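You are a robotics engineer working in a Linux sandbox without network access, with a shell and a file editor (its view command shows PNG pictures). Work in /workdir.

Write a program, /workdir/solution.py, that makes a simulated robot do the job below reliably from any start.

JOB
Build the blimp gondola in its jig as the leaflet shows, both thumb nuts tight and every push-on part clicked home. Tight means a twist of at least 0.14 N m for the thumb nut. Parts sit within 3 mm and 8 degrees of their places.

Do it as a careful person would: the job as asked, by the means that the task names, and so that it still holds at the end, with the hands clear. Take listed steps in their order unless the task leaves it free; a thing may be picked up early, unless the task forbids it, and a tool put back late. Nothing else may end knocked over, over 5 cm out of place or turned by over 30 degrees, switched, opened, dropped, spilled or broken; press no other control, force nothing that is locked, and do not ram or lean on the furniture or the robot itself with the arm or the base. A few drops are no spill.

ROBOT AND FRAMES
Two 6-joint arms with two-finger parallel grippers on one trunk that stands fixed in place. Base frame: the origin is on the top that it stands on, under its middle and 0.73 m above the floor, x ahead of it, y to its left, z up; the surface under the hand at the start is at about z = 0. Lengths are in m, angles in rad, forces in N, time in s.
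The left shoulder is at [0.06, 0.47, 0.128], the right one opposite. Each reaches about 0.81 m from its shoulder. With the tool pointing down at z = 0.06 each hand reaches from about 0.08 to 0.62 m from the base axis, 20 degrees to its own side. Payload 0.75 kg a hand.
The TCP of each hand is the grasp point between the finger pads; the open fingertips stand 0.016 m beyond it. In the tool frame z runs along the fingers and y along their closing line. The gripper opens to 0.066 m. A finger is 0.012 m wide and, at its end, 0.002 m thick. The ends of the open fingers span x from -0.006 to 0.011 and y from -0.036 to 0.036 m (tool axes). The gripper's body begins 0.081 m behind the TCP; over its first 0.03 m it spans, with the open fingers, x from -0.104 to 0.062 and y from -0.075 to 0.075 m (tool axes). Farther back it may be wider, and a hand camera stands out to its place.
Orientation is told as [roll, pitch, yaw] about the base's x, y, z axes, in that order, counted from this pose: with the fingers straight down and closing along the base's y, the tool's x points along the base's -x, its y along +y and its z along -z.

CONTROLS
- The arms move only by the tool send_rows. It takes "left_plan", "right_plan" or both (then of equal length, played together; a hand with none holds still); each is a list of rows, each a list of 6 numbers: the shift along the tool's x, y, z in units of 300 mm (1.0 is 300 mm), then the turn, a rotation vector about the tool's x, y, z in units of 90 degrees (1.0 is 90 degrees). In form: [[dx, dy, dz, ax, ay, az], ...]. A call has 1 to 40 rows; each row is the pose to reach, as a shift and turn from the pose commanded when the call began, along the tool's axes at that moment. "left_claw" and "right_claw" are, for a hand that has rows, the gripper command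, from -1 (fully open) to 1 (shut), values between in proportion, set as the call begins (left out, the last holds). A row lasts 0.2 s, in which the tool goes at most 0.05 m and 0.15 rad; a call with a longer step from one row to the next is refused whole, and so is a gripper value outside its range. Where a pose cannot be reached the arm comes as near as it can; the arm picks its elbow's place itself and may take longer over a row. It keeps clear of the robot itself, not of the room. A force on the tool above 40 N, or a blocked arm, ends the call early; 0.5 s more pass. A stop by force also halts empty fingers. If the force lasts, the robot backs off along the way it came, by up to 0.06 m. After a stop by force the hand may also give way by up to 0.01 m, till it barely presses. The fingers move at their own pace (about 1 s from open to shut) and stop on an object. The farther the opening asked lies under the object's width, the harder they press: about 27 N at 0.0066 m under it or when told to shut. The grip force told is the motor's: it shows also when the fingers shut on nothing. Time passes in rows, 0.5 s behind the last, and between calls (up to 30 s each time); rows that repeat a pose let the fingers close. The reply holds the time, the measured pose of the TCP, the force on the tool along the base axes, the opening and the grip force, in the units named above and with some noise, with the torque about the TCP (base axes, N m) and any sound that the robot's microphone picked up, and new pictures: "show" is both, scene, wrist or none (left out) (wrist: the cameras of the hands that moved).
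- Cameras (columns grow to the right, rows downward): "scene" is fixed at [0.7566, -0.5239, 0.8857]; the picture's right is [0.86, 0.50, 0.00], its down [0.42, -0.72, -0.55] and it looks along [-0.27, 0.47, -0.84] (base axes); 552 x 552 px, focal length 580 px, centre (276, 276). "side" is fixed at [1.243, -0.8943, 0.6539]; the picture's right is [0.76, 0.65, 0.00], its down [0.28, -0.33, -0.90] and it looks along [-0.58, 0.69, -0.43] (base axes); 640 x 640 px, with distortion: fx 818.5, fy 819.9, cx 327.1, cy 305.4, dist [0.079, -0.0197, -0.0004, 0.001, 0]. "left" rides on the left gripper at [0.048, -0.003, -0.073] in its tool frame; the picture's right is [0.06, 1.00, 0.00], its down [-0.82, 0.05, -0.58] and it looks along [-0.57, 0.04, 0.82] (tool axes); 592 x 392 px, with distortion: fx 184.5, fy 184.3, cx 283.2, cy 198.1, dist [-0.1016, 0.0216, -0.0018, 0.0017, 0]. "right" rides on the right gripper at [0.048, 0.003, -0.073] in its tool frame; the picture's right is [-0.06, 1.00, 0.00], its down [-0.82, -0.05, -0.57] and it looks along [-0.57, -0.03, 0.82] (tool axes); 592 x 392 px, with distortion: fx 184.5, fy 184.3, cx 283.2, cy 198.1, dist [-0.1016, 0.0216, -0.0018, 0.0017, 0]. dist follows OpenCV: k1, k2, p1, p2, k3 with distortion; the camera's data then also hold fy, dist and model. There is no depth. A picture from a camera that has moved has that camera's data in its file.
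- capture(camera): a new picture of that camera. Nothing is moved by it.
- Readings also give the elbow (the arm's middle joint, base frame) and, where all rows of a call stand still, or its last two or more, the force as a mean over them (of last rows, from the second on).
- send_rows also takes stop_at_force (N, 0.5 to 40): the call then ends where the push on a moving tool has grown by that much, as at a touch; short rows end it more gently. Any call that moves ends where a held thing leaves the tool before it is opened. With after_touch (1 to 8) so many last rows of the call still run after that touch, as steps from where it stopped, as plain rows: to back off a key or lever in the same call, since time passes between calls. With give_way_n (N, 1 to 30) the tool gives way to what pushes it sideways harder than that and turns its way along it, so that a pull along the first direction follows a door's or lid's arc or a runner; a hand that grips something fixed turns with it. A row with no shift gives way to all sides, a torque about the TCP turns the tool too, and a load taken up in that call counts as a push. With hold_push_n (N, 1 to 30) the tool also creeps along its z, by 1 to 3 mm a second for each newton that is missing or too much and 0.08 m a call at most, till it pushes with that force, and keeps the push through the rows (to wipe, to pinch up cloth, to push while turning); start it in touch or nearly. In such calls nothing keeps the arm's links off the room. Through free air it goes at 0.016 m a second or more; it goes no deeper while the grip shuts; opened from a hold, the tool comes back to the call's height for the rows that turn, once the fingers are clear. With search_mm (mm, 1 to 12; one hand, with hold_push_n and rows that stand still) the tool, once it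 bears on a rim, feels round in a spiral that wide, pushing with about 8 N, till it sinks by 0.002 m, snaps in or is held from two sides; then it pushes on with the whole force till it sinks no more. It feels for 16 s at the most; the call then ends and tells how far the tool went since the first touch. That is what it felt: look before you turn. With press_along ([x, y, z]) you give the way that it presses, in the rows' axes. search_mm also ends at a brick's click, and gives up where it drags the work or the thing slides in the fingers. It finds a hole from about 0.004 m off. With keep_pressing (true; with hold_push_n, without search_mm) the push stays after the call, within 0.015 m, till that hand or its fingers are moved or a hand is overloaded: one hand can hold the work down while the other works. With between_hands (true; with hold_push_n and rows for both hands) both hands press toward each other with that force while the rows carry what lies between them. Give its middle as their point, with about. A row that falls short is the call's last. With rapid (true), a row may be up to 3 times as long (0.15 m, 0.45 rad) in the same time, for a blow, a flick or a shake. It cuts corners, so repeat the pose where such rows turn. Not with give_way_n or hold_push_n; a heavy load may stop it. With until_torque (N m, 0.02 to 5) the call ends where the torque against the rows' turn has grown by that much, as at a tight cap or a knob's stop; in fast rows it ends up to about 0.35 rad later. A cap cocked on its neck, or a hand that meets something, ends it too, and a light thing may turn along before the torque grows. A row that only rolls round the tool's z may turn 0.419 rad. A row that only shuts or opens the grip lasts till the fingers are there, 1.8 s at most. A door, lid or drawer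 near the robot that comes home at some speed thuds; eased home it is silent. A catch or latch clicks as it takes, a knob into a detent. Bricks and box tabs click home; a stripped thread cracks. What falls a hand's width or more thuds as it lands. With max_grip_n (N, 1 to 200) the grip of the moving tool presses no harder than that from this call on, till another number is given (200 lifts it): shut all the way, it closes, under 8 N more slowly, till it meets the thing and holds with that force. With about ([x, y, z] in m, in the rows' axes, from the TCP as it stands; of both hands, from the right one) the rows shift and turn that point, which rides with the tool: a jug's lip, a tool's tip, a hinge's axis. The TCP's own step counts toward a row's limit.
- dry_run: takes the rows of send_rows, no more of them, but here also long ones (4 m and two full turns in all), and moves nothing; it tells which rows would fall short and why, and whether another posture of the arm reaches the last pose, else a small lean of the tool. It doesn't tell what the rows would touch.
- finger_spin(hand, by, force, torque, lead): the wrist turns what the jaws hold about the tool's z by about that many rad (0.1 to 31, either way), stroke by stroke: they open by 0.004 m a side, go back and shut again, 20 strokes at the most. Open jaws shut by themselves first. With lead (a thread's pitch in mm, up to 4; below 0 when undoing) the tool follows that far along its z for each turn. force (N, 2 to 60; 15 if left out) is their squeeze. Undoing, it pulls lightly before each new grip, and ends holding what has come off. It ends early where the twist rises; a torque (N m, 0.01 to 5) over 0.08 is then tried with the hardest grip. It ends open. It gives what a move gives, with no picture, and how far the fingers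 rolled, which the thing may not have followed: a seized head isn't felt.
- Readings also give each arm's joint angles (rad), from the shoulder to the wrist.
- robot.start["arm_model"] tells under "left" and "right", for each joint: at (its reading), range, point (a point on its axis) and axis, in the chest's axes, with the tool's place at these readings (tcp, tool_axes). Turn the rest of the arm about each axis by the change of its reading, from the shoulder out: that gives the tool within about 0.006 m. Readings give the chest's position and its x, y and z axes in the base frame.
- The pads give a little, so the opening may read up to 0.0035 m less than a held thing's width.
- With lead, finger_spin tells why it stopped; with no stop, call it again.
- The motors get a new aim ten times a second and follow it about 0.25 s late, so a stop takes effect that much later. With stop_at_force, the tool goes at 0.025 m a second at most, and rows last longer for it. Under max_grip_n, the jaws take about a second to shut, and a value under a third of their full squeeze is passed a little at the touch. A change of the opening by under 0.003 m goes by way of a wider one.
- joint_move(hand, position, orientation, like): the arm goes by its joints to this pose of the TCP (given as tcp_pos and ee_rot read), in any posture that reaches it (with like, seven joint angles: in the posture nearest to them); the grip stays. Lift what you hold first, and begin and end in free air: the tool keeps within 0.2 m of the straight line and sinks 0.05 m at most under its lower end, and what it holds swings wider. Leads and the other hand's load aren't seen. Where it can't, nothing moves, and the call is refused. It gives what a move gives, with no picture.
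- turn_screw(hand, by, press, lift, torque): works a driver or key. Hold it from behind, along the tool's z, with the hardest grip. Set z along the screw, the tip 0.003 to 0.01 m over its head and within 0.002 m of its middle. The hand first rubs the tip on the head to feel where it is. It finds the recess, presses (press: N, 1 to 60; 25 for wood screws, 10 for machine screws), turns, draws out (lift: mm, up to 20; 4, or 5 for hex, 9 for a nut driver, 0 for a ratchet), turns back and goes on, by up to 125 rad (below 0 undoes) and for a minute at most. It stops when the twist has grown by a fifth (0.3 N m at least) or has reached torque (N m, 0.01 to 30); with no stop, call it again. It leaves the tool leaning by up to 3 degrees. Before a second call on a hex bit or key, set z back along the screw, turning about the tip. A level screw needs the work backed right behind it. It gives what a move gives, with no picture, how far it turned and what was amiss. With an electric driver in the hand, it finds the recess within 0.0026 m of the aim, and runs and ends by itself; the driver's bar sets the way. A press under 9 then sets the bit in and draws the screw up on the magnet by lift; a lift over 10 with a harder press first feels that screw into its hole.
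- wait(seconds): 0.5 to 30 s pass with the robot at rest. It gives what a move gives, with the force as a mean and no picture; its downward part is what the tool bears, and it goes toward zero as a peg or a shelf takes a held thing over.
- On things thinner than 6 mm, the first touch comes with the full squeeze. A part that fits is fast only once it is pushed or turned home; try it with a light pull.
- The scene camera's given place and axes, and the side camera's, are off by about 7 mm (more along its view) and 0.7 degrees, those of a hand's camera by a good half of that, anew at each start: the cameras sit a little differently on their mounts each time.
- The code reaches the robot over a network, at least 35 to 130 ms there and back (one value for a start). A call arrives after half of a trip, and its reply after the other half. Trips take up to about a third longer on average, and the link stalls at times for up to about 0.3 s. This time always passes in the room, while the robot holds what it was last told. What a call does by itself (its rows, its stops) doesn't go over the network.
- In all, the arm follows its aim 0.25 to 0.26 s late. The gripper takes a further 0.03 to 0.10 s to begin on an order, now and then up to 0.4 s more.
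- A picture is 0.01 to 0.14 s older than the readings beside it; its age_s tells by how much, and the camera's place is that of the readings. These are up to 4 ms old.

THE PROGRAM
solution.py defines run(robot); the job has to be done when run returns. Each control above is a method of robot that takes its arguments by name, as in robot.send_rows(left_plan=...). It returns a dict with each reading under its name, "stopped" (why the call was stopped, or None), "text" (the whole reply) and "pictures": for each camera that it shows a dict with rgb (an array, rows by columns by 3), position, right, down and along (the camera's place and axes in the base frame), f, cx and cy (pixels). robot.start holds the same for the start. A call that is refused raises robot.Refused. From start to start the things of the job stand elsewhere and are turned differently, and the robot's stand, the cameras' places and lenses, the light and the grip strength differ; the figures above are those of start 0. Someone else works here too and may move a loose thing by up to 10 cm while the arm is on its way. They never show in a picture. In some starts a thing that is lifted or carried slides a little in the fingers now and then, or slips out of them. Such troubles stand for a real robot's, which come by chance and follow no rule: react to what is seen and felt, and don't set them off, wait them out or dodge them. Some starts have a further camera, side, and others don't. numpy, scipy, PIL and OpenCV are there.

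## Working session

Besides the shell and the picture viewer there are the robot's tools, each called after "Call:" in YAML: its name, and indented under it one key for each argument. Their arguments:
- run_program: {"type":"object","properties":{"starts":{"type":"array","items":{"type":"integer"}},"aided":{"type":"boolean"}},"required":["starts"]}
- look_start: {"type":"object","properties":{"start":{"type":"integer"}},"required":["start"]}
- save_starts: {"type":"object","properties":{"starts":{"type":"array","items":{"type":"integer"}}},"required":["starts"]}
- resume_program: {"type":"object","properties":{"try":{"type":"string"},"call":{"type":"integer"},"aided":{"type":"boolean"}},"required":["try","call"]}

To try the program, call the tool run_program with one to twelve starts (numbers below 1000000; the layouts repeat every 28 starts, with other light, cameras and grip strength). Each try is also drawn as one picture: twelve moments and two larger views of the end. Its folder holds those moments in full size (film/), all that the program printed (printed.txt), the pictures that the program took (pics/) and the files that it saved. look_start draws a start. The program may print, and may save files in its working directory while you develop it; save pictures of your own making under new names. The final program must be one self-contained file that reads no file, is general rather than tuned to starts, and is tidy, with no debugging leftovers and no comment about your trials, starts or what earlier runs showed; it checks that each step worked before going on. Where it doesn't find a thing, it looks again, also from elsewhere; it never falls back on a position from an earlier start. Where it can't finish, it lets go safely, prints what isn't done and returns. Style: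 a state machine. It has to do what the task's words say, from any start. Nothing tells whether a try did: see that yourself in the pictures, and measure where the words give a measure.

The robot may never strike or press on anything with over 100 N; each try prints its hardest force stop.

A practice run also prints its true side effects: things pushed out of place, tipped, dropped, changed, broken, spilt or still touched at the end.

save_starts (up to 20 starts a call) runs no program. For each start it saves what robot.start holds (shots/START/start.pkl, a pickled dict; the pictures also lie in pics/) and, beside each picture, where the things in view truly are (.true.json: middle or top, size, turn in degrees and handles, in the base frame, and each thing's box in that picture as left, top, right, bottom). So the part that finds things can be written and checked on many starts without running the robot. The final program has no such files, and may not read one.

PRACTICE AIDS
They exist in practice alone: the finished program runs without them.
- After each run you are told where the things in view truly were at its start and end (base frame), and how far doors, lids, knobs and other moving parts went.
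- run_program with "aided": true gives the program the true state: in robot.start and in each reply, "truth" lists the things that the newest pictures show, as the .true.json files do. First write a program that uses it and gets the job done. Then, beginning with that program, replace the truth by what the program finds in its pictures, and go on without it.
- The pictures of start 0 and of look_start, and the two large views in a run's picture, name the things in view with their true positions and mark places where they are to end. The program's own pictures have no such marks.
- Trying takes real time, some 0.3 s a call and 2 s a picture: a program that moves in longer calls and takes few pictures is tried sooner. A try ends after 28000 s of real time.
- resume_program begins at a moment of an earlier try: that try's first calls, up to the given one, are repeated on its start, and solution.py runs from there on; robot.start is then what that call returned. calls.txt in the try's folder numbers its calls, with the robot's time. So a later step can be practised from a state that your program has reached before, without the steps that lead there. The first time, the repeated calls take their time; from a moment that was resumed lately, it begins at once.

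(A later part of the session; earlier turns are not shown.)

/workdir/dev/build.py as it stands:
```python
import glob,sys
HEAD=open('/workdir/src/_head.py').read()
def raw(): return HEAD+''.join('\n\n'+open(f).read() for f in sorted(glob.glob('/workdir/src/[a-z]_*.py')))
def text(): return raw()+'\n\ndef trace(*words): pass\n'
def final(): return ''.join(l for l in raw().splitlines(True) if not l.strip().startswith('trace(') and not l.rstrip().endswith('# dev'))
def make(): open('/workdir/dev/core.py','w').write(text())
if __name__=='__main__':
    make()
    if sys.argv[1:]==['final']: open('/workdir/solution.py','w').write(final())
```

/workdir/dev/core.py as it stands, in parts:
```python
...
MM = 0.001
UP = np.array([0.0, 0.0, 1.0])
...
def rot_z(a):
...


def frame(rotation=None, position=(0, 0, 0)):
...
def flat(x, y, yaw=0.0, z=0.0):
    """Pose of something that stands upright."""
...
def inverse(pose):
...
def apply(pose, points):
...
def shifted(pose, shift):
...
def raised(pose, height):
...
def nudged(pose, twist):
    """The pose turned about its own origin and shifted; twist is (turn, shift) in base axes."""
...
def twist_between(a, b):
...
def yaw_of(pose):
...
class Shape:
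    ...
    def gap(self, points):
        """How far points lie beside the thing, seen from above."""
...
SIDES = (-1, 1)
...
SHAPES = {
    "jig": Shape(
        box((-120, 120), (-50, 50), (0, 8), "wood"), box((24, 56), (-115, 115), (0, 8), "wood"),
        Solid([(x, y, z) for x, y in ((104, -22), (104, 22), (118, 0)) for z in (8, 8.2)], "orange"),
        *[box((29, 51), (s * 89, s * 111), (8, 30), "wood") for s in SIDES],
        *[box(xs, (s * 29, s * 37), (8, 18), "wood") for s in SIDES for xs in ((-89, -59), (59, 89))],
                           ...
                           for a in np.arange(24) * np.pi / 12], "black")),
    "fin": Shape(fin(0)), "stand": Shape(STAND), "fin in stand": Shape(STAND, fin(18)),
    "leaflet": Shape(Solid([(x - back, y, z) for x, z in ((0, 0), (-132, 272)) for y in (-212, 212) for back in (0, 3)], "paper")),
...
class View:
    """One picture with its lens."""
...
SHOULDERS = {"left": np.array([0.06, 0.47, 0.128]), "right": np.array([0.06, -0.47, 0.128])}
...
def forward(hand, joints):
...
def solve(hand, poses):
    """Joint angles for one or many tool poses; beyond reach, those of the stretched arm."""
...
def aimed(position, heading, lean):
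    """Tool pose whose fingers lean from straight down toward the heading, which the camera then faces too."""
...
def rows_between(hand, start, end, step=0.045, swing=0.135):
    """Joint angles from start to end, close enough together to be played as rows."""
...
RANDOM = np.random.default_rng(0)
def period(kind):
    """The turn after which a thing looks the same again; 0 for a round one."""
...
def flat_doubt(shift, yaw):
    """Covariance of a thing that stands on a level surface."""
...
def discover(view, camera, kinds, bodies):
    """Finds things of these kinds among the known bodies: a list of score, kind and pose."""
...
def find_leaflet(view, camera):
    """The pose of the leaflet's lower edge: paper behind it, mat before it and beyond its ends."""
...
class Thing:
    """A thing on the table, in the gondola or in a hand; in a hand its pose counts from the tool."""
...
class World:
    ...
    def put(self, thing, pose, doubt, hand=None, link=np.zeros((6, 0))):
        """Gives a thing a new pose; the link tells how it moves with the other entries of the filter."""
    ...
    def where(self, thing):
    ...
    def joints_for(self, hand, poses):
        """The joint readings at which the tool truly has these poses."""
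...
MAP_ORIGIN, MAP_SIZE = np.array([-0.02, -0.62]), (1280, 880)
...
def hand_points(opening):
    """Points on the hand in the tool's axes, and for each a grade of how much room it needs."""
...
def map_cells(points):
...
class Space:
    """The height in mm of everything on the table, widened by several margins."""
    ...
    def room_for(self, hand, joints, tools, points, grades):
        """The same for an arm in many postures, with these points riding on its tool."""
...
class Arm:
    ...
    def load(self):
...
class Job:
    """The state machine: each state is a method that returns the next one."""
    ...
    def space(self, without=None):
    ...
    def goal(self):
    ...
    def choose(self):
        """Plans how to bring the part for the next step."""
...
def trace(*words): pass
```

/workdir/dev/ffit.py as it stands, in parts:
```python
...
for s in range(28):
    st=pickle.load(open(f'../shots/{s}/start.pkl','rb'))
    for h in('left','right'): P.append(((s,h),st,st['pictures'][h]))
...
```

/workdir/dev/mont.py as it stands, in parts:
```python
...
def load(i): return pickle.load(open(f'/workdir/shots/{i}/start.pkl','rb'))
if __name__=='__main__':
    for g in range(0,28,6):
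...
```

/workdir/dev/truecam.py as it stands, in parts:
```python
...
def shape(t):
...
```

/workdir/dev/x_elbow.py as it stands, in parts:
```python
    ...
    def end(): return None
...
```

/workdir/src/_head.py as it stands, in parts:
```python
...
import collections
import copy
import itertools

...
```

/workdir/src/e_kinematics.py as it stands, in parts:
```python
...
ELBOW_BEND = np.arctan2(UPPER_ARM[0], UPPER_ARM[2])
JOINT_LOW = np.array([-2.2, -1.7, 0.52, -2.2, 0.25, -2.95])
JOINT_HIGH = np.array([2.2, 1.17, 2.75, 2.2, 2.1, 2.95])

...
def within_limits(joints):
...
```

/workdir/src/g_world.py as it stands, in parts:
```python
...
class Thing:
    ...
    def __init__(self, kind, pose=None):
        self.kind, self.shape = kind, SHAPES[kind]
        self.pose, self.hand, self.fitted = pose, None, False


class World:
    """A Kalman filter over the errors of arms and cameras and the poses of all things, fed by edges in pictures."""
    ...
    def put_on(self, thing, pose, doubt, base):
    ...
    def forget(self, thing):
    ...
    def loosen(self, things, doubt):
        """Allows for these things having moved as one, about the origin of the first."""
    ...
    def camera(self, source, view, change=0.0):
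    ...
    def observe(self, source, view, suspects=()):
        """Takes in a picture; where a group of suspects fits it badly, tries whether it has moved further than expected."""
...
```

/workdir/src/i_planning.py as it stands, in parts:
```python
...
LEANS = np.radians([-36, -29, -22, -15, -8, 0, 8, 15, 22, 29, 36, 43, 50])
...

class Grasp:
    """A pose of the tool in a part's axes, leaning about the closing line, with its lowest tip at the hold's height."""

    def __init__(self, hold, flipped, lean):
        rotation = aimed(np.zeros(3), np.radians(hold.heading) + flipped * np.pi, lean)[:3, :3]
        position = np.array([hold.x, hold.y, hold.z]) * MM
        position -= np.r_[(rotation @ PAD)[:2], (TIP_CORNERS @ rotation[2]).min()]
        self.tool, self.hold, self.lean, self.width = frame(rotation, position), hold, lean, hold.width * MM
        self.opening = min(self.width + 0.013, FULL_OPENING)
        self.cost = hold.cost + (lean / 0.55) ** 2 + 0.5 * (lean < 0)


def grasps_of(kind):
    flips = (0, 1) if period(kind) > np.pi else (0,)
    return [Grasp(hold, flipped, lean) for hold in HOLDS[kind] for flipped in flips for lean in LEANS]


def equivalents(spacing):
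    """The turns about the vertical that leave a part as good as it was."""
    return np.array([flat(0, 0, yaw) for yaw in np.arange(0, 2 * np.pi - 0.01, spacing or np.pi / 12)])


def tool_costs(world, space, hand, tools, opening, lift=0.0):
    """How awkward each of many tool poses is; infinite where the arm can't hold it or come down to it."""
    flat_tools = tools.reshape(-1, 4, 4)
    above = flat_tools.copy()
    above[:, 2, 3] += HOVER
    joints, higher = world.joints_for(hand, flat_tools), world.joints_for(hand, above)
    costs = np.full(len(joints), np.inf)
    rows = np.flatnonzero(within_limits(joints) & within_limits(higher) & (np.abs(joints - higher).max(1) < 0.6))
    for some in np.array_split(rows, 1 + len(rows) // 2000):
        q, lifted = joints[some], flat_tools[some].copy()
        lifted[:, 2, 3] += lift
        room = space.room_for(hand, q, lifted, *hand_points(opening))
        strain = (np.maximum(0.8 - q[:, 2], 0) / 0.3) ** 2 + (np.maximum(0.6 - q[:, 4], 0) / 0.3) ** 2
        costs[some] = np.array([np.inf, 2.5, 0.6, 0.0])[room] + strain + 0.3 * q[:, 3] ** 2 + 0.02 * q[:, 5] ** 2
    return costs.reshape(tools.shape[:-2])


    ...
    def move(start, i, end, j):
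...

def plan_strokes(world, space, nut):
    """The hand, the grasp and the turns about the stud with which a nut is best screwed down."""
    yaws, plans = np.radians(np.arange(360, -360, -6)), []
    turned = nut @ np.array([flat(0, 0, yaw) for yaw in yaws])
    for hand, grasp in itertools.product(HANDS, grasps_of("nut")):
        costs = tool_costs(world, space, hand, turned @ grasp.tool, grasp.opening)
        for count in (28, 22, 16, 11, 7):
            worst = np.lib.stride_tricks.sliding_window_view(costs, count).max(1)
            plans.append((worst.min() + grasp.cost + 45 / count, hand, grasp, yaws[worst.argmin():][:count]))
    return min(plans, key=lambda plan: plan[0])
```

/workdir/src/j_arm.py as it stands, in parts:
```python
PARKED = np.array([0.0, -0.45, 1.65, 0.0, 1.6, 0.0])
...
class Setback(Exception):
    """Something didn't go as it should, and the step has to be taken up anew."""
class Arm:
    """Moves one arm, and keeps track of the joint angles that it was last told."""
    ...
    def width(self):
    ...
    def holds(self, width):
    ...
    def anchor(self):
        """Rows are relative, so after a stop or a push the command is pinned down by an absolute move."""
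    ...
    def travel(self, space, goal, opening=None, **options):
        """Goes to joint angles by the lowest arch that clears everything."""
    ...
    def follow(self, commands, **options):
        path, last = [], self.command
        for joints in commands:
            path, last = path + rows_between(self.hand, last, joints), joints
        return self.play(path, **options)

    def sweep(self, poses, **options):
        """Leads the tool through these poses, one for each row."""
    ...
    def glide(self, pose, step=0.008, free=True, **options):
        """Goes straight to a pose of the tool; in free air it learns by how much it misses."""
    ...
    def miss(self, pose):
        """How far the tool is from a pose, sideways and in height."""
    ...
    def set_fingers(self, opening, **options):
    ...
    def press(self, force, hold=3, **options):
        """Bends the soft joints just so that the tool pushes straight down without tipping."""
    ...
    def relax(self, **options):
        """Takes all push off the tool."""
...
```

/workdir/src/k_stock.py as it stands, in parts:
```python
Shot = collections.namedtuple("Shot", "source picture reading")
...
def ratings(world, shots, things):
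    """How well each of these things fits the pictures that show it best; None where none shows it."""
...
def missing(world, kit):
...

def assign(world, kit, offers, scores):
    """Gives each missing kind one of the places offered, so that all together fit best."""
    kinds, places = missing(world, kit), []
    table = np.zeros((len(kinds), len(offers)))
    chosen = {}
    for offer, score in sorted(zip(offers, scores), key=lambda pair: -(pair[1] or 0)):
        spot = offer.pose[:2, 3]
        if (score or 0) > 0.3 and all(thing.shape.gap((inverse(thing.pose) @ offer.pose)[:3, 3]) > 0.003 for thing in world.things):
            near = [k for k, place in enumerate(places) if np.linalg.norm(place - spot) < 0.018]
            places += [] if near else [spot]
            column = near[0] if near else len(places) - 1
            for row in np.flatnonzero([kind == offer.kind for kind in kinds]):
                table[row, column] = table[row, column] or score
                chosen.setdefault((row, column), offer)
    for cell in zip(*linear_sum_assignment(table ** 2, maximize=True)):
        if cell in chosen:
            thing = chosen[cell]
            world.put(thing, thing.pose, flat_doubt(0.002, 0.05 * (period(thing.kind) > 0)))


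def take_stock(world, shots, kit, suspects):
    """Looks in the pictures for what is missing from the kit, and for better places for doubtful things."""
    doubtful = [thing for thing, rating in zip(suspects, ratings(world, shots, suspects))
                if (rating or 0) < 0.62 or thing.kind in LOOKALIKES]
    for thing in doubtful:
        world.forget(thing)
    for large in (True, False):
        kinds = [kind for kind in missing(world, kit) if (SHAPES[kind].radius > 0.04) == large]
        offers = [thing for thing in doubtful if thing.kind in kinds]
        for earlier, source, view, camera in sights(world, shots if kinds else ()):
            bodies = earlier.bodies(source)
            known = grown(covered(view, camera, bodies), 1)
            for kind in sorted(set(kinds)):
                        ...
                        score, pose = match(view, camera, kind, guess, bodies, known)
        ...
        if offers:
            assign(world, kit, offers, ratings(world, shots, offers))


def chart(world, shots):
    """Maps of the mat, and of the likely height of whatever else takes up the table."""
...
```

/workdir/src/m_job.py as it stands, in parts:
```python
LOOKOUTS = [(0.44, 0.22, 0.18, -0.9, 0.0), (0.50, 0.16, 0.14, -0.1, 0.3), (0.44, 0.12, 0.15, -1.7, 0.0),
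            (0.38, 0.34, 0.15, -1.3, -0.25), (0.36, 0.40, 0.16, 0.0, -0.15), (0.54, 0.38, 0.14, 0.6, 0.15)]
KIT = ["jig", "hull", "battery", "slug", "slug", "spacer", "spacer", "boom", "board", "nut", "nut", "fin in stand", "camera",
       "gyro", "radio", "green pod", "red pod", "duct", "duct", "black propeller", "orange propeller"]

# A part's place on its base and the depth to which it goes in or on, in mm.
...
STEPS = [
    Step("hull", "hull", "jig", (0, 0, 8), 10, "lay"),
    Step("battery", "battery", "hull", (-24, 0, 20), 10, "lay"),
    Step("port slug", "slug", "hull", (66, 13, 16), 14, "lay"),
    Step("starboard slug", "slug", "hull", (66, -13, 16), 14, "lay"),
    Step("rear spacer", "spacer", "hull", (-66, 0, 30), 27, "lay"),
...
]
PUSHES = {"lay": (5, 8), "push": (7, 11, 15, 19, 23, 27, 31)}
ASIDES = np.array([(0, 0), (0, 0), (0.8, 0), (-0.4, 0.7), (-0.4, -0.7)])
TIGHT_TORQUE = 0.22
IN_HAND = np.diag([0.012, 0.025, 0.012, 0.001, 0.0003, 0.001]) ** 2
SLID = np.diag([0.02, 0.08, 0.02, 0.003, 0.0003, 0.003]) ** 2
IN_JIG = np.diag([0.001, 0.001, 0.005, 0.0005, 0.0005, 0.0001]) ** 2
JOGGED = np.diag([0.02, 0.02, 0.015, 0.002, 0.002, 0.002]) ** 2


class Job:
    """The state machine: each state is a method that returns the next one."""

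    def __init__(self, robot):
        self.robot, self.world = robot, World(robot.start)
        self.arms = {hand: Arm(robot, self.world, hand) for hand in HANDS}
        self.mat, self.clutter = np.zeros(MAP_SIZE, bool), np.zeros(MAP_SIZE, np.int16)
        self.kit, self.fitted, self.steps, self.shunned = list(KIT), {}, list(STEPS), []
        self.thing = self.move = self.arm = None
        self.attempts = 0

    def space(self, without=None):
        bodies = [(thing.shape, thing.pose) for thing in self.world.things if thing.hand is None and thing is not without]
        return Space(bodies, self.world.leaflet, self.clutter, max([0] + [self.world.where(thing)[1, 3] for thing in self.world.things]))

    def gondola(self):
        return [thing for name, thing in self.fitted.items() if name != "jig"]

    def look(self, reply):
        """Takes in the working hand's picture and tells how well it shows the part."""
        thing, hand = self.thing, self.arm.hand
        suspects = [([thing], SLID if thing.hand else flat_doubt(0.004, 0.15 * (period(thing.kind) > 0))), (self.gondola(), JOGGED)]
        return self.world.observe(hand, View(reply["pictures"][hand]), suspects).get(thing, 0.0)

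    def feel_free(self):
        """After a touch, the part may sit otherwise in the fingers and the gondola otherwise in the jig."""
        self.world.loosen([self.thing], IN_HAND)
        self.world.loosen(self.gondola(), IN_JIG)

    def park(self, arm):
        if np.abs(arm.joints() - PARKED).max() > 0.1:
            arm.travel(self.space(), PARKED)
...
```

```bash
cd /workdir; cp -r src /tmp/src_bak_0440; python3 - <<'E'
import re
p='src/e_kinematics.py';s=open(p).read()
s=s.replace("JOINT_LOW = np.array([-2.2, -1.7, 0.52, -2.2, 0.25, -2.95])","JOINT_LOW = np.array([-2.2, -1.7, 0.42, -2.2, 0.25, -2.95])").replace("JOINT_HIGH = np.array([2.2, 1.17,","JOINT_HIGH = np.array([2.2, 1.195,")
open(p,'w').write(s)
p='src/i_planning.py';s=open(p).read()
a=s.index("LEANS =");b=s.index("class Grasp:")
s=s[:a]+'''LEANS = np.radians([-36, -29, -22, -15, -8, 0, 8, 15, 22, 29, 36, 43, 50, 56, 62])
FULL_OPENING = 0.066
HOVER = 0.04
REGRASP_COST = 3.0

# Where the pads take a part, in mm and degrees; a hold that doesn't fit is good only for moving it on the table.
Hold = collections.namedtuple("Hold", "x y z heading width cost fits", defaults=(0.0, True))
HOLDS = {
    "hull": [Hold(x, 0, 10, 0, 56, abs(x + 3) / 15) for x in (-33, -18, -3, 12, 27)]
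            + [Hold(18, 0, 38, a, 5, 2.5) for a in range(0, 180, 20)],
    "battery": [Hold(x, 0, 13, 0, 34, abs(x) / 10) for x in (-22, -12, 0, 12, 22)] + [Hold(0, 0, 8, 90, 62, 4, False)],
    "slug": [Hold(0, 0, 20, 0, 14)],
    "spacer": [Hold(0, 0, 6, 0, 14), Hold(0, 0, 9, 0, 14, 0.5), Hold(-2, 0, 9, 0, 14, 2, False)],
    "boom": [Hold(0, s * y, 3, 90, 12, y / 40, y > 40) for s in SIDES for y in (5, 20, 48, 70)]
            + [Hold(0, s * 100, 14, a, 8, 2 + abs(a) / 15, False) for s in SIDES for a in (-30, -15, 0, 15, 30)],
    "board": [Hold(x, 0, 2, 0, 50, abs(x) / 10) for x in (-15, 0, 15)] + [Hold(0, 0, 4, 90, 32, 2)],
    "nut": [Hold(0, 0, 3, 0, 22), Hold(0, 0, 5, 0, 22, 0.2), Hold(-3, 0, 6, 0, 22, 2, False)],
    "fin": [Hold(-3, 0, 6, 0, 6), Hold(-6, 0, 16, 0, 6, 1), Hold(-10, 0, 26, 0, 6, 2.5)],
    "camera": [Hold(0, 0, 10, 0, 24), Hold(2, 0, 17, 0, 24, 0.5), Hold(3, 0, 15, 90, 26, 2)],
    "gyro": [Hold(0, 0, 10, 0, 26), Hold(0, 0, 10, 90, 16, 0.5)],
    "green pod": [Hold(0, 0, 4, 0, 24), Hold(0, 0, 17, 0, 18, 1)],
    "duct": [Hold(0, 0, 10, 0, 58), Hold(0, 0, 16, 0, 58, 0.7)],
    "black propeller": [Hold(0, 0, 9, a, 14, abs(a - 90) / 90) for a in range(0, 180, 15)],
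}
HOLDS.update({"radio": HOLDS["gyro"], "red pod": HOLDS["green pod"], "orange propeller": HOLDS["black propeller"]})
Move = collections.namedtuple("Move", "hand grasp source target final")


'''+s[b:]
a=s.index("def grasps_of");b=s.index("def equivalents")
s=s[:a]+'''def grasps_of(kind):
    """All grasps in which a part stays clear of the gripper's body."""
    def clear(grasp):
        x, _, z = apply(inverse(grasp.tool), SHAPES[kind].points).T
        return ((z > np.where(np.abs(x) < 0.027, -0.055, -0.067)) | (x > 0.068)).all()

    flips = (0, 1) if period(kind) > np.pi else (0,)
    return list(filter(clear, (Grasp(hold, flipped, lean) for hold in HOLDS[kind] for flipped in flips for lean in LEANS)))


'''+s[b:]
a=s.index("def tool_costs");b=s.index("def plan_strokes")
s=s[:a]+'''def tool_costs(world, space, hand, tools, opening):
    """How awkward each of many tool poses is; infinite where the arm can't hold it or come down to it."""
    poses = tools.reshape(-1, 4, 4)
    joints, higher = world.joints_for(hand, poses), world.joints_for(hand, frame(None, UP * HOVER) @ poses)
    costs = np.full(len(joints), np.inf)
    rows = np.flatnonzero(within_limits(joints) & within_limits(higher) & (np.abs(joints - higher).max(1) < 0.6))
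    for some in np.array_split(rows, 1 + len(rows) // 1000) if len(rows) else ():
        q, room = joints[some], space.room_for(hand, joints[some], poses[some], *hand_points(opening))
        strain = (np.maximum(0.8 - q[:, 2], 0) / 0.3) ** 2 + (np.maximum(0.6 - q[:, 4], 0) / 0.3) ** 2
        costs[some] = np.array([np.inf, 2.5, 0.6, 0.0])[room] + strain + 0.3 * q[:, 3] ** 2 + 0.02 * q[:, 5] ** 2
    return costs.reshape(tools.shape[:-2])


class Options:
    """What each hand and grasp costs on a part at each of some poses, turned as suits that grasp best."""

    def __init__(self, world, space, kind, grasps, poses):
        self.turned = np.asarray(poses)[:, None] @ equivalents(period(kind))
        costs = np.array([tool_costs(world, space, hand, self.turned @ grasp.tool, grasp.opening)
                          for hand in HANDS for grasp in grasps])
        self.costs, self.turns = costs.min(-1).T, costs.argmin(-1).T

    def pose(self, place, choice):
        return self.turned[place, self.turns[place, choice]]


def resting_places(space, thing, mat):
    """Poses on the free mat at which a part can be put down, in random order, and a cost for the tight ones."""
    free = cv2.distanceTransform(np.uint8((space.heights == 0) & mat), cv2.DIST_L2, 3) * MM
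    outline = thing.shape.points[::1 + len(thing.shape.points) // 150]
    spots = np.array(list(itertools.product(np.arange(0.24, 0.65, 0.02), np.arange(-0.4, 0.45, 0.02), [0])))
    places = []
    for yaw in np.arange(0, max(period(thing.kind), 1e-3), np.pi / 12):
        cells = map_cells(spots[:, None] + outline @ rot_z(yaw).T)
        gaps = free[cells[..., 1], cells[..., 0]].min(1)
        places += [(x, y, yaw, max(0.025 - gap, 0) * 100) for (x, y, _), gap in zip(spots, gaps) if gap > 0.01]
    return RANDOM.permutation(places)


def plan_move(world, now, later, thing, goal, mat, shunned):
    """The cost of bringing a part to its goal, by way of the table if need be, and the first move of that plan.

    The part is fetched in the space of now and fitted in the space of later; where they differ, it must rest in between.
    """
    grasps = grasps_of(thing.kind)
    choices = list(itertools.product(HANDS, grasps))
    own = np.array([grasp.cost + 3 * sum(hand == move.hand and np.abs(grasp.tool - move.grasp.tool).max() < 0.15 for move in shunned)
                    for hand, grasp in choices])
    first, last = Options(world, now, thing.kind, grasps, [thing.pose]), Options(world, later, thing.kind, grasps, [goal])
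    fetching, fitting = first.costs[0] + own, np.where([grasp.hold.fits for _, grasp in choices], last.costs[0], np.inf)

    def plan(cost, end, place):
        k = (fetching + (fitting if end is last else end.costs[place])).argmin()
        return cost, Move(*choices[k], first.pose(0, k), end.pose(place, k), end is last)

    best = plan((fetching + fitting).min() if now is later else np.inf, last, 0)
    if best[0] < REGRASP_COST + 1.5 or thing.kind == "fin" or np.isinf(fetching.min() + fitting.min()):
        return best
    places, count = resting_places(later, thing, mat), 200000 // len(grasps) // len(equivalents(period(thing.kind)))
    for batch in np.array_split(places, 1 + len(places) // count) if len(places) else ():
        between = Options(world, later, thing.kind, grasps, [flat(x, y, yaw) for x, y, yaw, _ in batch])
        costs, toll = between.costs, REGRASP_COST + batch[:, 3]
        there, onward = (costs + fetching).min(1) + toll, (costs + fitting + own).min(1)
        far = np.argsort(onward + toll)[:100]
        via = (costs[far] + own + (onward + toll)[far, None]).min(0)
        totals = there + np.minimum(onward, (costs + via).min(1))
        best = min(best, plan(totals.min(), between, totals.argmin()), key=lambda option: option[0])
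        if best[0] < 4 * REGRASP_COST:
            break
    return best


'''+s[b:]
open(p,'w').write(s)
E
cat > dev/tp.py <<'E'
from sv import *
import time,sys,resource
LAY=pickle.load(open('lay.pkl','rb'))
def world(s):
    L,lf,cam=LAY[s];st=pickle.load(open(f'../shots/{s}/start.pkl','rb'))
    class Rb: start=st
    job=Job(Rb);W=job.world;W.leaflet=lf
    for k,P in L:
        if k=='fin in stand':
            W.put(Thing('stand'),P,np.eye(6));W.put(Thing('fin'),raised(P,.018),np.eye(6))
        else: W.put(Thing(k),P,np.eye(6))
    job.fitted['jig']=[t for t in W.things if t.kind=='jig'][0]
    job.mat[:]=True;job.mat[:,730:]=False;job.mat[:150]=False
    return job
def rehearse(job,verbose=False):
    out=[];n=0
    while job.steps:
        step=job.steps[0]
        if not [t for t in job.world.things if t.kind==step.kind and not t.fitted]:
            out.append(step.name+':none');t=Thing(step.kind);job.world.put(t,job.goal(),np.eye(6));t.fitted=True;job.fitted[step.name]=t;job.steps.pop(0);continue
        try: job.choose()
        except Setback as e:
            out.append('**'+step.name+' FAIL**');t=[t for t in job.world.things if t.kind==step.kind and not t.fitted][0];t.pose=job.goal();t.fitted=True;job.fitted[step.name]=t;job.steps.pop(0);continue
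        m=job.move;t=job.thing;t.pose=m.target;n+=1
        d=f"{t.kind[:7]}{'' if m.final else '~'}{'!' if t.kind!=step.kind else ''} {m.hand[0]}{round(np.degrees(m.grasp.lean))}"+(' stud' if m.grasp.hold.width==5 else '')
        if verbose or not m.final or abs(m.grasp.lean)>.8 or 'stud' in d: out.append(d)
        if m.final:
            t.fitted=True;job.fitted[step.name]=t
            if step.finish=='screw':
                c,h,g,y=plan_strokes(job.world,job.space(t),t.pose)
                if c>4 or verbose: out.append(f'strokes {c:.1f} {h[0]}{round(np.degrees(g.lean))} n{len(y)}')
            job.steps.pop(0)
        if n>45: out.append('LOOP');break
    return n,out
if __name__=='__main__':
    for s in [int(a) for a in sys.argv[1:]]:
        t0=time.time();n,out=rehearse(world(s));print(s,round(time.time()-t0),'s',n,'moves:',' | '.join(out),flush=True)
    print(resource.getrusage(0).ru_maxrss/1e3)
E
```

```text
(no output)
```

```bash
cd /workdir; python3 - <<'E'
p='src/i_planning.py';s=open(p).read()
s=s.replace('''        far = np.argsort(onward + toll)[:100]
        via = (costs[far] + own + (onward + toll)[far, None]).min(0)
''','''        via = (costs + own + (onward + toll)[:, None]).min(0)
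''')
s=s.replace("for count in (28, 22, 16, 11, 7):","for count in (19, 15, 12, 9, 6, 4):").replace("np.radians(np.arange(360, -360, -6))","np.radians(np.arange(360, -360, -12))").replace("45 / count","22 / count")
s+='''

def plan_view_of(world, space, spot, turn):
    """The nearer hand, and joint angles at which its camera looks at a spot on the table from one side; None if none."""
    hand = min(HANDS, key=lambda side: np.linalg.norm(spot - SHOULDERS[side][:2]))
    heading = np.arctan2(*(spot - SHOULDERS[hand][:2])[::-1]) + turn
    tools = np.array([aimed(np.r_[spot - back * rot_z(heading)[:2, 0], height], heading, lean) for height in (0.11, 0.15)
                      for back, lean in ((0.05, 0.0), (0.04, -0.2), (0.08, 0.3), (0.12, 0.5), (0.17, 0.6))])
    costs = tool_costs(world, space, hand, tools, FULL_OPENING) + 0.1 * np.arange(len(tools))
    return hand, world.joints_for(hand, tools[costs.argmin()]) if costs.min() < 2.5 else None
'''
s=s.replace("def plan_view_of","def plan_lookout")
open(p,'w').write(s)

p='src/k_stock.py';s=open(p).read()
s=s.replace("def assign(world, kit, offers, scores):","def assign(world, kit, offers, scores, least):").replace("if (score or 0) > 0.3 and","if (score or 0) > least and")
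s=s.replace("def take_stock(world, shots, kit, suspects):","def take_stock(world, shots, kit, suspects=(), least=0.3):").replace("assign(world, kit, offers, ratings(world, shots, offers))","assign(world, kit, offers, ratings(world, shots, offers), least)")
open(p,'w').write(s)

p='src/m_job.py';s=open(p).read()
a=s.index("PUSHES =");
head=s[:a].replace('''KIT = ["jig", "hull", "battery", "slug", "slug", "spacer", "spacer", "boom", "board", "nut", "nut", "fin in stand", "camera",
       "gyro", "radio", "green pod", "red pod", "duct", "duct", "black propeller", "orange propeller"]
''','')
body='''PUSHES = {"lay": (5, 8), "push": (7, 11, 15, 19, 23, 27, 31)}
ASIDES = np.array([(0, 0), (0, 0), (0.8, 0), (-0.4, 0.7), (-0.4, -0.7)])
TIGHT, OVERTIGHT = 0.14, 0.3
MOST_SETBACKS = 10
IN_HAND = np.diag([0.012, 0.025, 0.012, 0.001, 0.0003, 0.001]) ** 2
SLID = np.diag([0.02, 0.08, 0.02, 0.003, 0.0003, 0.003]) ** 2
IN_JIG = np.diag([0.001, 0.001, 0.005, 0.0005, 0.0005, 0.0001]) ** 2
JOGGED = np.diag([0.02, 0.02, 0.015, 0.002, 0.002, 0.002]) ** 2


class Job:
    """The state machine: each state is a method that returns the next one."""

    def __init__(self, robot):
        self.robot, self.world = robot, World(robot.start)
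        self.arms = {hand: Arm(robot, self.world, hand) for hand in HANDS}
        self.mat, self.clutter = np.zeros(MAP_SIZE, bool), np.zeros(MAP_SIZE, np.int16)
        self.steps, self.fitted, self.accessible, self.shunned, self.clues = list(STEPS), {}, set(), [], []
        self.thing = self.move = self.arm = None
        self.attempts = self.setbacks = 0

    # What is known of the table

    def kit(self):
        parted = any(thing.kind == "stand" for thing in self.world.things)
        return ["jig"] + [step.kind for step in STEPS if step.kind != "fin"] + (["stand", "fin"] if parted else ["fin in stand"])

    def loose(self, kind):
        return [thing for thing in self.world.things if thing.kind == kind and thing not in self.fitted.values()]

    def gondola(self):
        return [thing for name, thing in self.fitted.items() if name != "jig"]

    def goal(self, index=0):
        """The place of the part for one of the steps ahead."""
        places = {name: thing.pose for name, thing in self.fitted.items()}
        for step in self.steps[:index + 1]:
            places[step.name] = places[step.base] @ frame(None, np.array(step.place) * MM)
        return places[self.steps[index].name]

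    def space(self, without=None, ahead=0):
        """The table without one thing, and with the parts of so many steps ahead in their places."""
        bodies = [(thing.shape, thing.pose) for thing in self.world.things if thing.hand is None and thing is not without]
        bodies += [(SHAPES[step.kind], self.goal(index)) for index, step in enumerate(self.steps[:ahead])]
        return Space(bodies, self.world.leaflet, self.clutter, max([0] + [self.world.where(thing)[1, 3] for thing in self.world.things]))

    def register(self):
        """Books newly found things."""
        for thing in list(self.world.things):
            cv2.circle(self.clutter, map_cells(thing.pose[:3, 3]).tolist(), round(thing.shape.radius / MM) + 10, 0, -1)
            if thing.kind == "fin in stand":
                thing.kind, thing.shape = "stand", SHAPES["stand"]
                self.world.put_on(Thing("fin"), raised(thing.pose, 0.018), flat_doubt(0.001, 0.02), thing)
            if thing.kind == "jig":
                self.fitted["jig"] = thing

    def look(self, reply):
        """Takes in the working hand's picture and tells how well it shows the part."""
        thing, hand = self.thing, self.arm.hand
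        astray = flat_doubt(0.004, 0.15 * (period(thing.kind) > 0)) + JOGGED * (thing.pose[2, 3] > 0.004)
        suspects = [([thing], SLID if thing.hand else astray), (self.gondola(), JOGGED)]
        return self.world.observe(hand, View(reply["pictures"][hand]), suspects).get(thing, 0.0)

    def shoot(self, space, hand, joints):
        """Takes a picture with a hand's camera from these joint angles."""
        self.take_turn(hand)
        reply = self.arm.travel(space, joints, FULL_OPENING, show="wrist")
        self.world.observe(hand, View(reply["pictures"][hand]))
        return Shot(hand, reply["pictures"][hand], reply)

    def shoot_scene(self):
        self.take_turn(None)
        return Shot("scene", self.robot.capture(camera="scene")["pictures"]["scene"], self.world.reading)

    def feel_free(self):
        """After a touch, the part may sit otherwise in the fingers and the gondola otherwise in the jig."""
        self.world.loosen([self.thing], IN_HAND)
        self.world.loosen(self.gondola(), IN_JIG)

    def take_turn(self, hand):
        """Parks every arm but this one."""
        for arm in self.arms.values():
            if arm.hand != hand and np.abs(arm.joints() - PARKED).max() > 0.1:
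                self.arm = arm
                arm.travel(self.space(), PARKED)
        self.arm = self.arms.get(hand, self.arm)

    def target(self):
        """Where the held part is to go, turned as the plan has it."""
        if not self.move.final:
            return self.move.target
        goal, spacing = self.goal(), period(self.thing.kind)
        yaw = yaw_of(inverse(goal) @ self.move.target)
        return goal @ flat(0, 0, np.round(yaw / spacing) * spacing if spacing else yaw)

    def over_target(self, height, aside=(0, 0)):
        """The tool's pose when the part is so many mm above and beside its target."""
        return shifted(self.target(), np.r_[aside, height] * MM) @ inverse(self.thing.pose)

    def offset(self):
        """How far the part is from its target, in mm along the base axes."""
        return (self.world.where(self.thing) - self.target())[:3, 3] / MM

    # The states

    def survey(self):
        """Looks the whole table over, which also shows the errors of arms and cameras."""
        world, view = self.world, View(self.robot.start["pictures"]["scene"])
        world.leaflet = find_leaflet(view, view.told)[1]
        shots = [self.shoot_scene()]
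        view = View(shots[0].picture)
        for _, kind, pose in discover(view, view.told, missing(world, self.kit()), world.bodies("scene")):
            world.spot(Thing(kind), pose, "scene", view)
        world.observe("scene", view)
        space = self.space()
        for (hand, side), (x, y, z, heading, lean) in itertools.product(zip(HANDS, (1, -1)), LOOKOUTS):
            goal = solve(hand, aimed((x, side * y, z), side * heading, lean))
            if space.room_for(hand, goal[None], forward(hand, goal)[None], *hand_points(FULL_OPENING))[0] == 3:
                shots.append(self.shoot(space, hand, goal))
        world.leaflet = find_leaflet(view, world.camera("scene", view))[1]
        take_stock(world, shots, self.kit(), list(world.things))
        self.mat, self.clutter = chart(world, shots)
        self.register()
        trace("missing", missing(world, self.kit()))
        return self.search if missing(world, self.kit()) else self.choose

    def search(self):
        """Looks for what is missing: where it was last, where something lies unexplained, then anywhere."""
        world, space = self.world, self.space()
        unexplained = RANDOM.permutation(np.argwhere(self.clutter[110:1230, 220:760]))[:2, ::-1] * MM + MAP_ORIGIN + [0.22, 0.11]
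        anywhere = RANDOM.permutation(list(itertools.product((0.36, 0.62), (-0.32, -0.05, 0.2, 0.45)))) + RANDOM.normal(0, 0.02, (8, 2))
        for count, spot in enumerate([*self.clues, *unexplained, *anywhere]):
            lookouts = [plan_lookout(world, space, spot, turn) for turn in RANDOM.normal([-0.8, 0, 0.8], 0.15)]
            shots = [self.shoot(space, hand, joints) for hand, joints in lookouts if joints is not None]
            take_stock(world, shots + ([self.shoot_scene()] if count == 1 else []), self.kit(), least=0.5)
            self.register()
            trace("searched", spot, len(shots), missing(world, self.kit()))
            if not missing(world, self.kit()):
                break
        self.clues = []
        return self.choose

    def choose(self):
        """Plans the next move: the part for the next step, unless another must first be got out of the way."""
        if not self.steps or self.setbacks > MOST_SETBACKS:
            return self.finish
        step = self.steps[0]
        if "jig" not in self.fitted:
            raise Setback("the jig wasn't found")
        if step.name in self.fitted:
            return self.screw
        plans = self.plans_to_make_way()
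        for thing in [] if plans else self.loose(step.kind):
            space = self.space(thing)
            plans.append((*plan_move(self.world, space, space, thing, self.goal(), self.mat, self.shunned), thing))
        cost, move, thing = min(plans, key=lambda plan: plan[0], default=(np.inf, None, None))
        if np.isinf(cost):
            raise Setback(f"no {step.kind} was found within reach")
        trace("=== plan", step.name, thing.kind, round(cost, 1), move.hand, move.grasp.hold[:4], round(np.degrees(move.grasp.lean)), move.source[:2, 3] * 1e3, move.target[:2, 3] * 1e3, move.final)
        self.thing, self.move, self.attempts, thing.pose = thing, move, 0, move.source
        return self.approach

    def plans_to_make_way(self):
        """Plans that move a part from where the growing gondola would shut it in."""
        jig, plans = self.fitted["jig"], []
        for kind, index in {step.kind: index for index, step in enumerate(self.steps)}.items():
            for thing in self.loose(kind) if index else ():
                if thing not in self.accessible and jig.shape.gap((inverse(jig.pose) @ thing.pose)[:3, 3]) < 0.12:
                    now, later, grasps = self.space(thing), self.space(thing, index), grasps_of(kind)
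                    own = np.tile([grasp.cost for grasp in grasps], len(HANDS))
                    costs = [(Options(self.world, space, kind, grasps, [thing.pose]).costs + own).min() for space in (now, later)]
                    if costs[1] > costs[0] + 2.4:
                        plans.append((*plan_move(self.world, now, later, thing, self.goal(index), self.mat, self.shunned), thing))
                    elif np.isfinite(costs[1]):
                        self.accessible.add(thing)
        return [plan for plan in plans if np.isfinite(plan[0])]

    def approach(self):
        """Brings the open hand over the part and makes sure that it is there."""
        thing, grasp = self.thing, self.move.grasp
        self.take_turn(self.move.hand)
        self.world.loosen([thing], flat_doubt(0.001, 0.02 * (period(thing.kind) > 0)))
        hover = self.world.joints_for(self.arm.hand, raised(thing.pose @ grasp.tool, HOVER))
        seen = self.look(self.arm.travel(self.space(), hover, grasp.opening, show="wrist"))
        if seen > 0.1:
            close = np.clip(thing.shape.high[2] - grasp.hold.z * MM + 0.003, 0.008, 0.025)
            seen = self.look(self.arm.glide(raised(thing.pose @ grasp.tool, close), show="wrist"))
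        if seen <= 0.1:
            raise Setback(f"the {thing.kind} isn't where it was")
        return self.grip

    def grip(self):
        """Takes hold of the part and lifts it."""
        arm, thing, grasp = self.arm, self.thing, self.move.grasp
        tool = thing.pose @ grasp.tool
        arm.glide(raised(tool, 0.003))
        for _ in range(3):
            if arm.miss(tool)[1] > 0.008:
                raise Setback(f"the fingers didn't come down beside the {thing.kind}")
            arm.glide(tool)
            trace("grip miss", np.array(arm.miss(tool)) * 1e3)
            if max(arm.miss(tool)) < 0.0013:
                break
        slip = twist_between(np.eye(4), inverse(tool) @ arm.tool()) * [0, 1, 0, 1, 0, 1]
        arm.set_fingers(0.0)
        if not arm.holds(grasp.width):
            raise Setback(f"the fingers closed to {arm.width():.4f} m on the {thing.kind}")
        self.world.put(thing, inverse(grasp.tool @ nudged(np.eye(4), slip)), IN_HAND, arm.hand)
        before = thing.pose  # dev
        self.look(arm.glide(raised(arm.tool(), HOVER), show="wrist"))
        trace("in hand change", twist_between(before, thing.pose) * [57, 57, 57, 1e3, 1e3, 1e3])
        return self.carry

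    def carry(self):
        """Brings the part over its target."""
        depth = self.steps[0].depth if self.move.final else 0
        hover = self.world.joints_for(self.arm.hand, self.over_target(depth + 22))
        reply = self.arm.travel(self.space(), hover, show="wrist")
        if not self.arm.holds(self.move.grasp.width):
            raise Setback(f"the {self.thing.kind} has left the fingers")
        self.world.loosen([self.thing], IN_HAND / 4)
        self.look(reply)
        trace("hover", self.offset())
        return self.insert if self.move.final else self.set_down

    def set_down(self):
        """Puts the part down for a new grasp."""
        arm, thing = self.arm, self.thing
        arm.glide(self.over_target(4))
        arm.glide(self.over_target(-2), free=False)
        arm.relax()
        trace("on mat", self.offset())
        pose = self.world.where(thing)
        arm.set_fingers(self.move.grasp.opening)
        self.world.put(thing, flat(*pose[:2, 3], yaw_of(pose), self.target()[2, 3]), flat_doubt(0.002, 0.03 * (period(thing.kind) > 0)))
        self.look(arm.glide(raised(arm.tool(), HOVER + 0.005), show="wrist"))
        return self.choose

    def insert(self):
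        """Lines the part up over its place and gets it started there."""
        arm, step = self.arm, self.steps[0]
        if self.attempts == len(ASIDES):
            raise Setback(f"the {step.name} didn't go in")
        aside, self.attempts, arm.heard = ASIDES[self.attempts], self.attempts + 1, ""
        self.look(arm.glide(self.over_target(step.depth + 6), show="wrist"))
        trace("near", self.offset())
        for _ in range(3):
            arm.glide(self.over_target(step.depth + 2.5, aside))
            trace("nearer", self.offset())
            if np.linalg.norm(self.offset()[:2] - aside) < 0.8:
                break
        arm.glide(self.over_target(step.depth - 4.5, aside), step=0.003, free=False)
        trace("entering", self.offset())
        for coax in (arm.press, arm.search):
            if self.offset()[2] > step.depth - 2.5:
                coax(6)
                trace(coax.__name__, self.offset())
                if not arm.anchored:
                    self.feel_free()
                    self.look(arm.relax(show="wrist"))
                    trace("seen", self.offset())
        if self.offset()[2] > step.depth - 2.5:
            return self.insert
        return self.release if step.finish == "screw" else self.seat

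    def seat(self):
        """Pushes the part home, and no harder than it takes."""
        arm, step = self.arm, self.steps[0]
        arm.glide(self.over_target(-1), step=0.004, free=False)
        trace("down", self.offset())
        for force in PUSHES[step.finish]:
            if "snap" not in arm.heard and (step.finish == "push" or force == 5 or self.offset()[2] > 1.5):
                arm.press(force)
                trace("pressed", force, self.offset())
        self.feel_free()
        self.look(arm.relax(show="wrist"))
        trace("seen", self.offset())
        home = "snap" in arm.heard if step.finish == "push" else self.offset()[2] < 2.5
        return self.release if home else self.insert

    def release(self):
        """Lets go of the part in the gondola and makes sure that it stays there."""
        arm, step, thing = self.arm, self.steps[0], self.thing
        height = self.offset()[2] * (step.finish == "screw")
        arm.relax()
        arm.set_fingers(self.move.grasp.opening)
        doubt = np.diag([0.004, 0.004, 0.01 * (period(thing.kind) > 0), 0.0005, 0.0005, 0.0007]) ** 2
        self.world.put_on(thing, raised(self.target(), height * MM), doubt, self.fitted[step.base])
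        seen = self.look(arm.glide(raised(arm.tool(), HOVER + 0.005), show="wrist"))
        trace("released", self.offset(), seen)
        if step.finish != "push" and np.linalg.norm(self.offset() - height * UP) > 2.8:
            raise Setback(f"the {step.name} didn't stay in its place")
        self.fitted[step.name] = thing
        return self.screw if step.finish == "screw" else self.next_step

    def screw(self):
        """Runs the nut down stroke by stroke, turning the hand about the stud, till it is tight."""
        nut, twists = self.thing, []
        cost, hand, grasp, yaws = plan_strokes(self.world, self.space(nut), self.goal())
        trace("=== strokes", round(cost, 1), hand, grasp.hold.z, round(np.degrees(grasp.lean)), np.degrees(yaws[[0, -1]]))
        if np.isinf(cost):
            raise Setback("no hand can turn the nut")
        self.take_turn(hand)
        arm, tight = self.arm, 0

        def height():
            return (nut.pose - self.goal())[2, 3]

        def stroke(lower=0.0):
            return [raised(self.goal(), height() - lower) @ flat(0, 0, yaw) @ grasp.tool for yaw in yaws]

        arm.travel(self.space(), self.world.joints_for(hand, raised(stroke()[0], 0.025)), grasp.opening)
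        while tight < 2:
            if len(twists) * np.ptp(yaws) > 12 * 2 * np.pi:
                raise Setback("the nut doesn't get tight")
            self.world.loosen([nut], np.diag([0, 0, 0, 0, 0, 0.0007]) ** 2)
            if len(twists) % 2 == 0:
                self.world.loosen(self.gondola(), IN_JIG)
                self.look(arm.glide(stroke()[0], show="wrist"))
            arm.set_fingers(0.0)
            if not arm.holds(grasp.width):
                raise Setback(f"the fingers closed to {arm.width():.4f} m on the nut")
            reply = arm.sweep(stroke(0.001), rapid=True, until_torque=OVERTIGHT)
            lever = (arm.tool() - self.goal())[:3, 3]
            twists.append((reply[hand + "_torque"] + np.cross(lever, reply[hand + "_wrist_force"]))[2])
            resisted = reply["stopped"] or twists[-1] - min(np.median(twists[:5]), 0.06) >= TIGHT
            tight = tight + 1 if resisted and height() < 0.002 else 0
            turned = (yaw_of(stroke()[0]) - yaw_of(arm.tool()) + 0.5) % (2 * np.pi) - 0.5
            trace("stroke", len(twists), "height", round(height() * 1e3, 2), "turned", round(np.degrees(turned)), "twist", round(twists[-1], 2), tight)
            if reply["stopped"]:
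                arm.anchor()
            arm.set_fingers(grasp.opening)
            arm.sweep(stroke()[max(round(turned / (yaws[0] - yaws[1])), 0)::-1], rapid=True)
        self.look(arm.glide(raised(arm.tool(), HOVER), show="wrist"))
        trace("screwed", height() * 1e3)
        return self.next_step

    def next_step(self):
        self.steps.pop(0)
        self.shunned, self.setbacks, self.thing, self.move = [], 0, None, None
        return self.choose

    def recover(self):
        """Gets the hand clear. A part that it still holds goes back to where it lay; one that has gone is looked for."""
        arm, thing, move, world = self.arm, self.thing, self.move, self.world
        if thing is not None and thing.hand and arm.holds(move.grasp.width):
            arm.glide(raised(arm.tool(), 0.03))
            self.shunned.append(move)
            self.move = move._replace(target=move.source, final=False)
            return self.carry
        lost = thing is not None and thing.hand is not None
        if lost:
            self.clues = [arm.tool()[:2, 3], move.source[:2, 3]]
            world.forget(thing)
        if arm.tool()[2, 3] < 0.14:
            arm.set_fingers(move.grasp.opening if move else FULL_OPENING)
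            reply = arm.glide(raised(arm.tool(), 0.03), show="wrist")
            if thing in world.things and self.look(reply) < 0.2:
                self.clues = [thing.pose[:2, 3]] * 2
                for gone in [thing] + self.loose("stand") * (thing.kind == "fin"):
                    world.forget(gone)
            elif thing in world.things:
                self.shunned.append(move)
        if thing not in world.things:
            self.fitted = {name: other for name, other in self.fitted.items() if other is not thing}
            self.thing = self.move = None
        if not self.mat.any():
            return self.survey
        return self.search if missing(world, self.kit()) else self.choose

    def let_go(self):
        """Opens the hand as low as it gets, when nothing else has helped."""
        with contextlib.suppress(Setback):
            if self.arm.load():
                self.arm.glide(raised(self.arm.tool(), -self.world.where(self.thing)[2, 3]), free=False, stop_at_force=12)
        self.arm.set_fingers(FULL_OPENING)
        self.arm.glide(raised(self.arm.tool(), HOVER))
        return self.finish

    def finish(self):
        self.take_turn(None)

    def advance(self, state):
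        """Runs one state and returns the next."""
        try:
            return state()
        except (Setback, self.robot.Refused) as setback:
            print(f"Setback: {setback}.")
            trace("SETBACK", setback)
            self.setbacks += 1
            if state in (self.let_go, self.finish):
                return None
            return self.recover if self.setbacks <= MOST_SETBACKS + 2 else self.let_go


def run(robot):
    job = Job(robot)
    state = job.survey
    while state is not None:
        state = job.advance(state)
    print("Not done: " + ", ".join(step.name for step in job.steps) if job.steps else "The gondola is built.")
'''
open(p,'w').write(head+body)
p='src/_head.py';s=open(p).read()
s=s.replace("import copy\n","import contextlib\nimport copy\n");open(p,'w').write(s)
p='src/g_world.py';s=open(p).read()
s=s.replace("self.pose, self.hand, self.fitted = pose, None, False","self.pose, self.hand = pose, None");open(p,'w').write(s)
p='src/j_arm.py';s=open(p).read()
s=s.replace('''            path, last = path + rows_between(self.hand, last, joints), joints
''','''            path, last = path + rows_between(self.hand, last, joints, swing=0.3 if "rapid" in options else 0.135), joints
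''');open(p,'w').write(s)
p='dev/tp.py';s=open(p).read()
s=s.replace("[t for t in job.world.things if t.kind==step.kind and not t.fitted]","job.loose(step.kind)").replace("t.fitted=True;","");open(p,'w').write(s)
E
cd dev; export OMP_NUM_THREADS=1 OPENBLAS_NUM_THREADS=1; python3 build.py; (python3 tp.py 4 11 18 2 10 > /tmp/a.txt 2>&1 &) ; python3 tp.py 5 17 25 1 0; sleep 5; cat /tmp/a.txt
```

```text
5 46 s 23 moves: hull r36 stud | battery~ r43 | slug r56 | boom~ l29 | board~ r43
17 55 s 24 moves: orange ~! l22 | hull r36 stud | battery~ r8 | slug r56 | spacer~ r15 | boom~ l36
25 31 s 22 moves: hull r36 stud | spacer~ r0 | boom r56 | board~ r0
1 66 s 22 moves: hull r50 stud | battery~ r8 | slug r56 | spacer~ r8 | spacer l50 | board~ r0 | nut r56 | fin:none
0 36 s 23 moves: hull r36 stud | battery~ r0 | spacer~ r8 | boom~ l36
200.344
4 27 s 20 moves: hull r-36 stud | slug r50 | boom~ l29 | strokes 4.2 l29 n9 | gyro:none
```

```bash
cd /workdir/dev; export OMP_NUM_THREADS=1 OPENBLAS_NUM_THREADS=1; sleep 20; cat /tmp/a.txt; ps aux | grep tp.py | head -3
```

```text
4 27 s 20 moves: hull r-36 stud | slug r50 | boom~ l29 | strokes 4.2 l29 n9 | gyro:none
agent     5620  0.0  0.0   4320  2644 ?        S    04:43   0:00 grep tp.py
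```

```bash
cd /workdir/dev; export OMP_NUM_THREADS=1 OPENBLAS_NUM_THREADS=1; pkill -f tp.py; cat > t1.py <<'E'
from tp import *
import core
core.trace=lambda *a: print(round(time.time()-t0),*a,flush=True)
t0=time.time()
print(rehearse(world(int(sys.argv[1]))))
E
(timeout 100 python3 t1.py 18 > /tmp/a.txt 2>&1 &); timeout 100 python3 t1.py 11; cat /tmp/a.txt
```

```text
55 === plan hull hull 4.0 right (18, 0, 38, 60) 36 [ 495.97 -115.52] [482.65  62.76] True
6 === plan hull hull 5.4 right (18, 0, 38, 80) 43 [ 475.   -124.83] [482.84  61.04] True
12 === plan battery battery 4.7 right (0, 0, 13, 0) 8 [ 268. -362.] [440. -80.] False
12 === plan battery battery 1.6 left (0, 0, 13, 0) 36 [440. -80.] [458.84  60.97] True
13 === plan port slug slug 0.9 left (0, 0, 20, 0) 29 [385. -57.] [548.81  74.22] True
13 === plan starboard slug slug 3.0 right (0, 0, 20, 0) 50 [ 686. -257.] [548.88  48.22] True
19 === plan rear spacer spacer 1.0 left (0, 0, 9, 0) 22 [475. -23.] [416.84  60.86] True
27 === plan front spacer spacer 4.8 left (0, 0, 9, 0) 50 [676.  50.] [500.84  61.09] True
28 === plan boom boom 3.3 right (0, -70, 3, 90) 36 [ 652. -108.] [522.84  61.15] True
35 === plan board board 4.8 right (0, 0, 4, 90) 43 [ 480. -286.] [458.84  60.97] True
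36 === plan rear nut nut 2.1 right (0, 0, 3, 0) 36 [ 584. -236.] [416.84  60.86] True
42 === plan front nut nut 4.6 right (0, 0, 3, 0) 43 [ 374. -249.] [500.84  61.09] True
42 === plan fin fin 5.9 left (-3, 0, 6, 0) 22 [299.16 265.11] [383.44  60.77] True
42 === plan camera camera 2.1 left (2, 0, 17, 0) 36 [441.87 156.79] [576.84  61.3 ] True
42 === plan gyro gyro 0.1 left (0, 0, 10, 0) 0 [401.39 380.71] [444.84  60.94] True
42 === plan radio radio 0.2 left (0, 0, 10, 0) 8 [281.45 331.  ] [472.84  61.01] True
42 === plan green pod green pod 1.5 left (0, 0, 4, 0) 36 [642. 365.] [523.12 -38.85] True
42 === plan red pod red pod 1.4 left (0, 0, 4, 0) 22 [621. 117.] [522.57 161.15] True
43 === plan starboard duct duct 1.5 left (0, 0, 10, 0) 36 [640. 543.] [523.12 -38.85] True
43 === plan port duct duct 0.0 left (0, 0, 10, 0) 0 [553. 491.] [522.57 161.15] True
43 === plan black propeller black propeller 2.4 left (0, 0, 9, 165) 36 [390. 459.] [523.12 -38.85] True
43 === plan orange propeller orange propeller 0.3 left (0, 0, 9, 90) 15 [602. 222.] [522.57 161.15] True
(21, ['hull r43 stud', 'battery~ r8', 'slug r50', 'spacer l50'])
```

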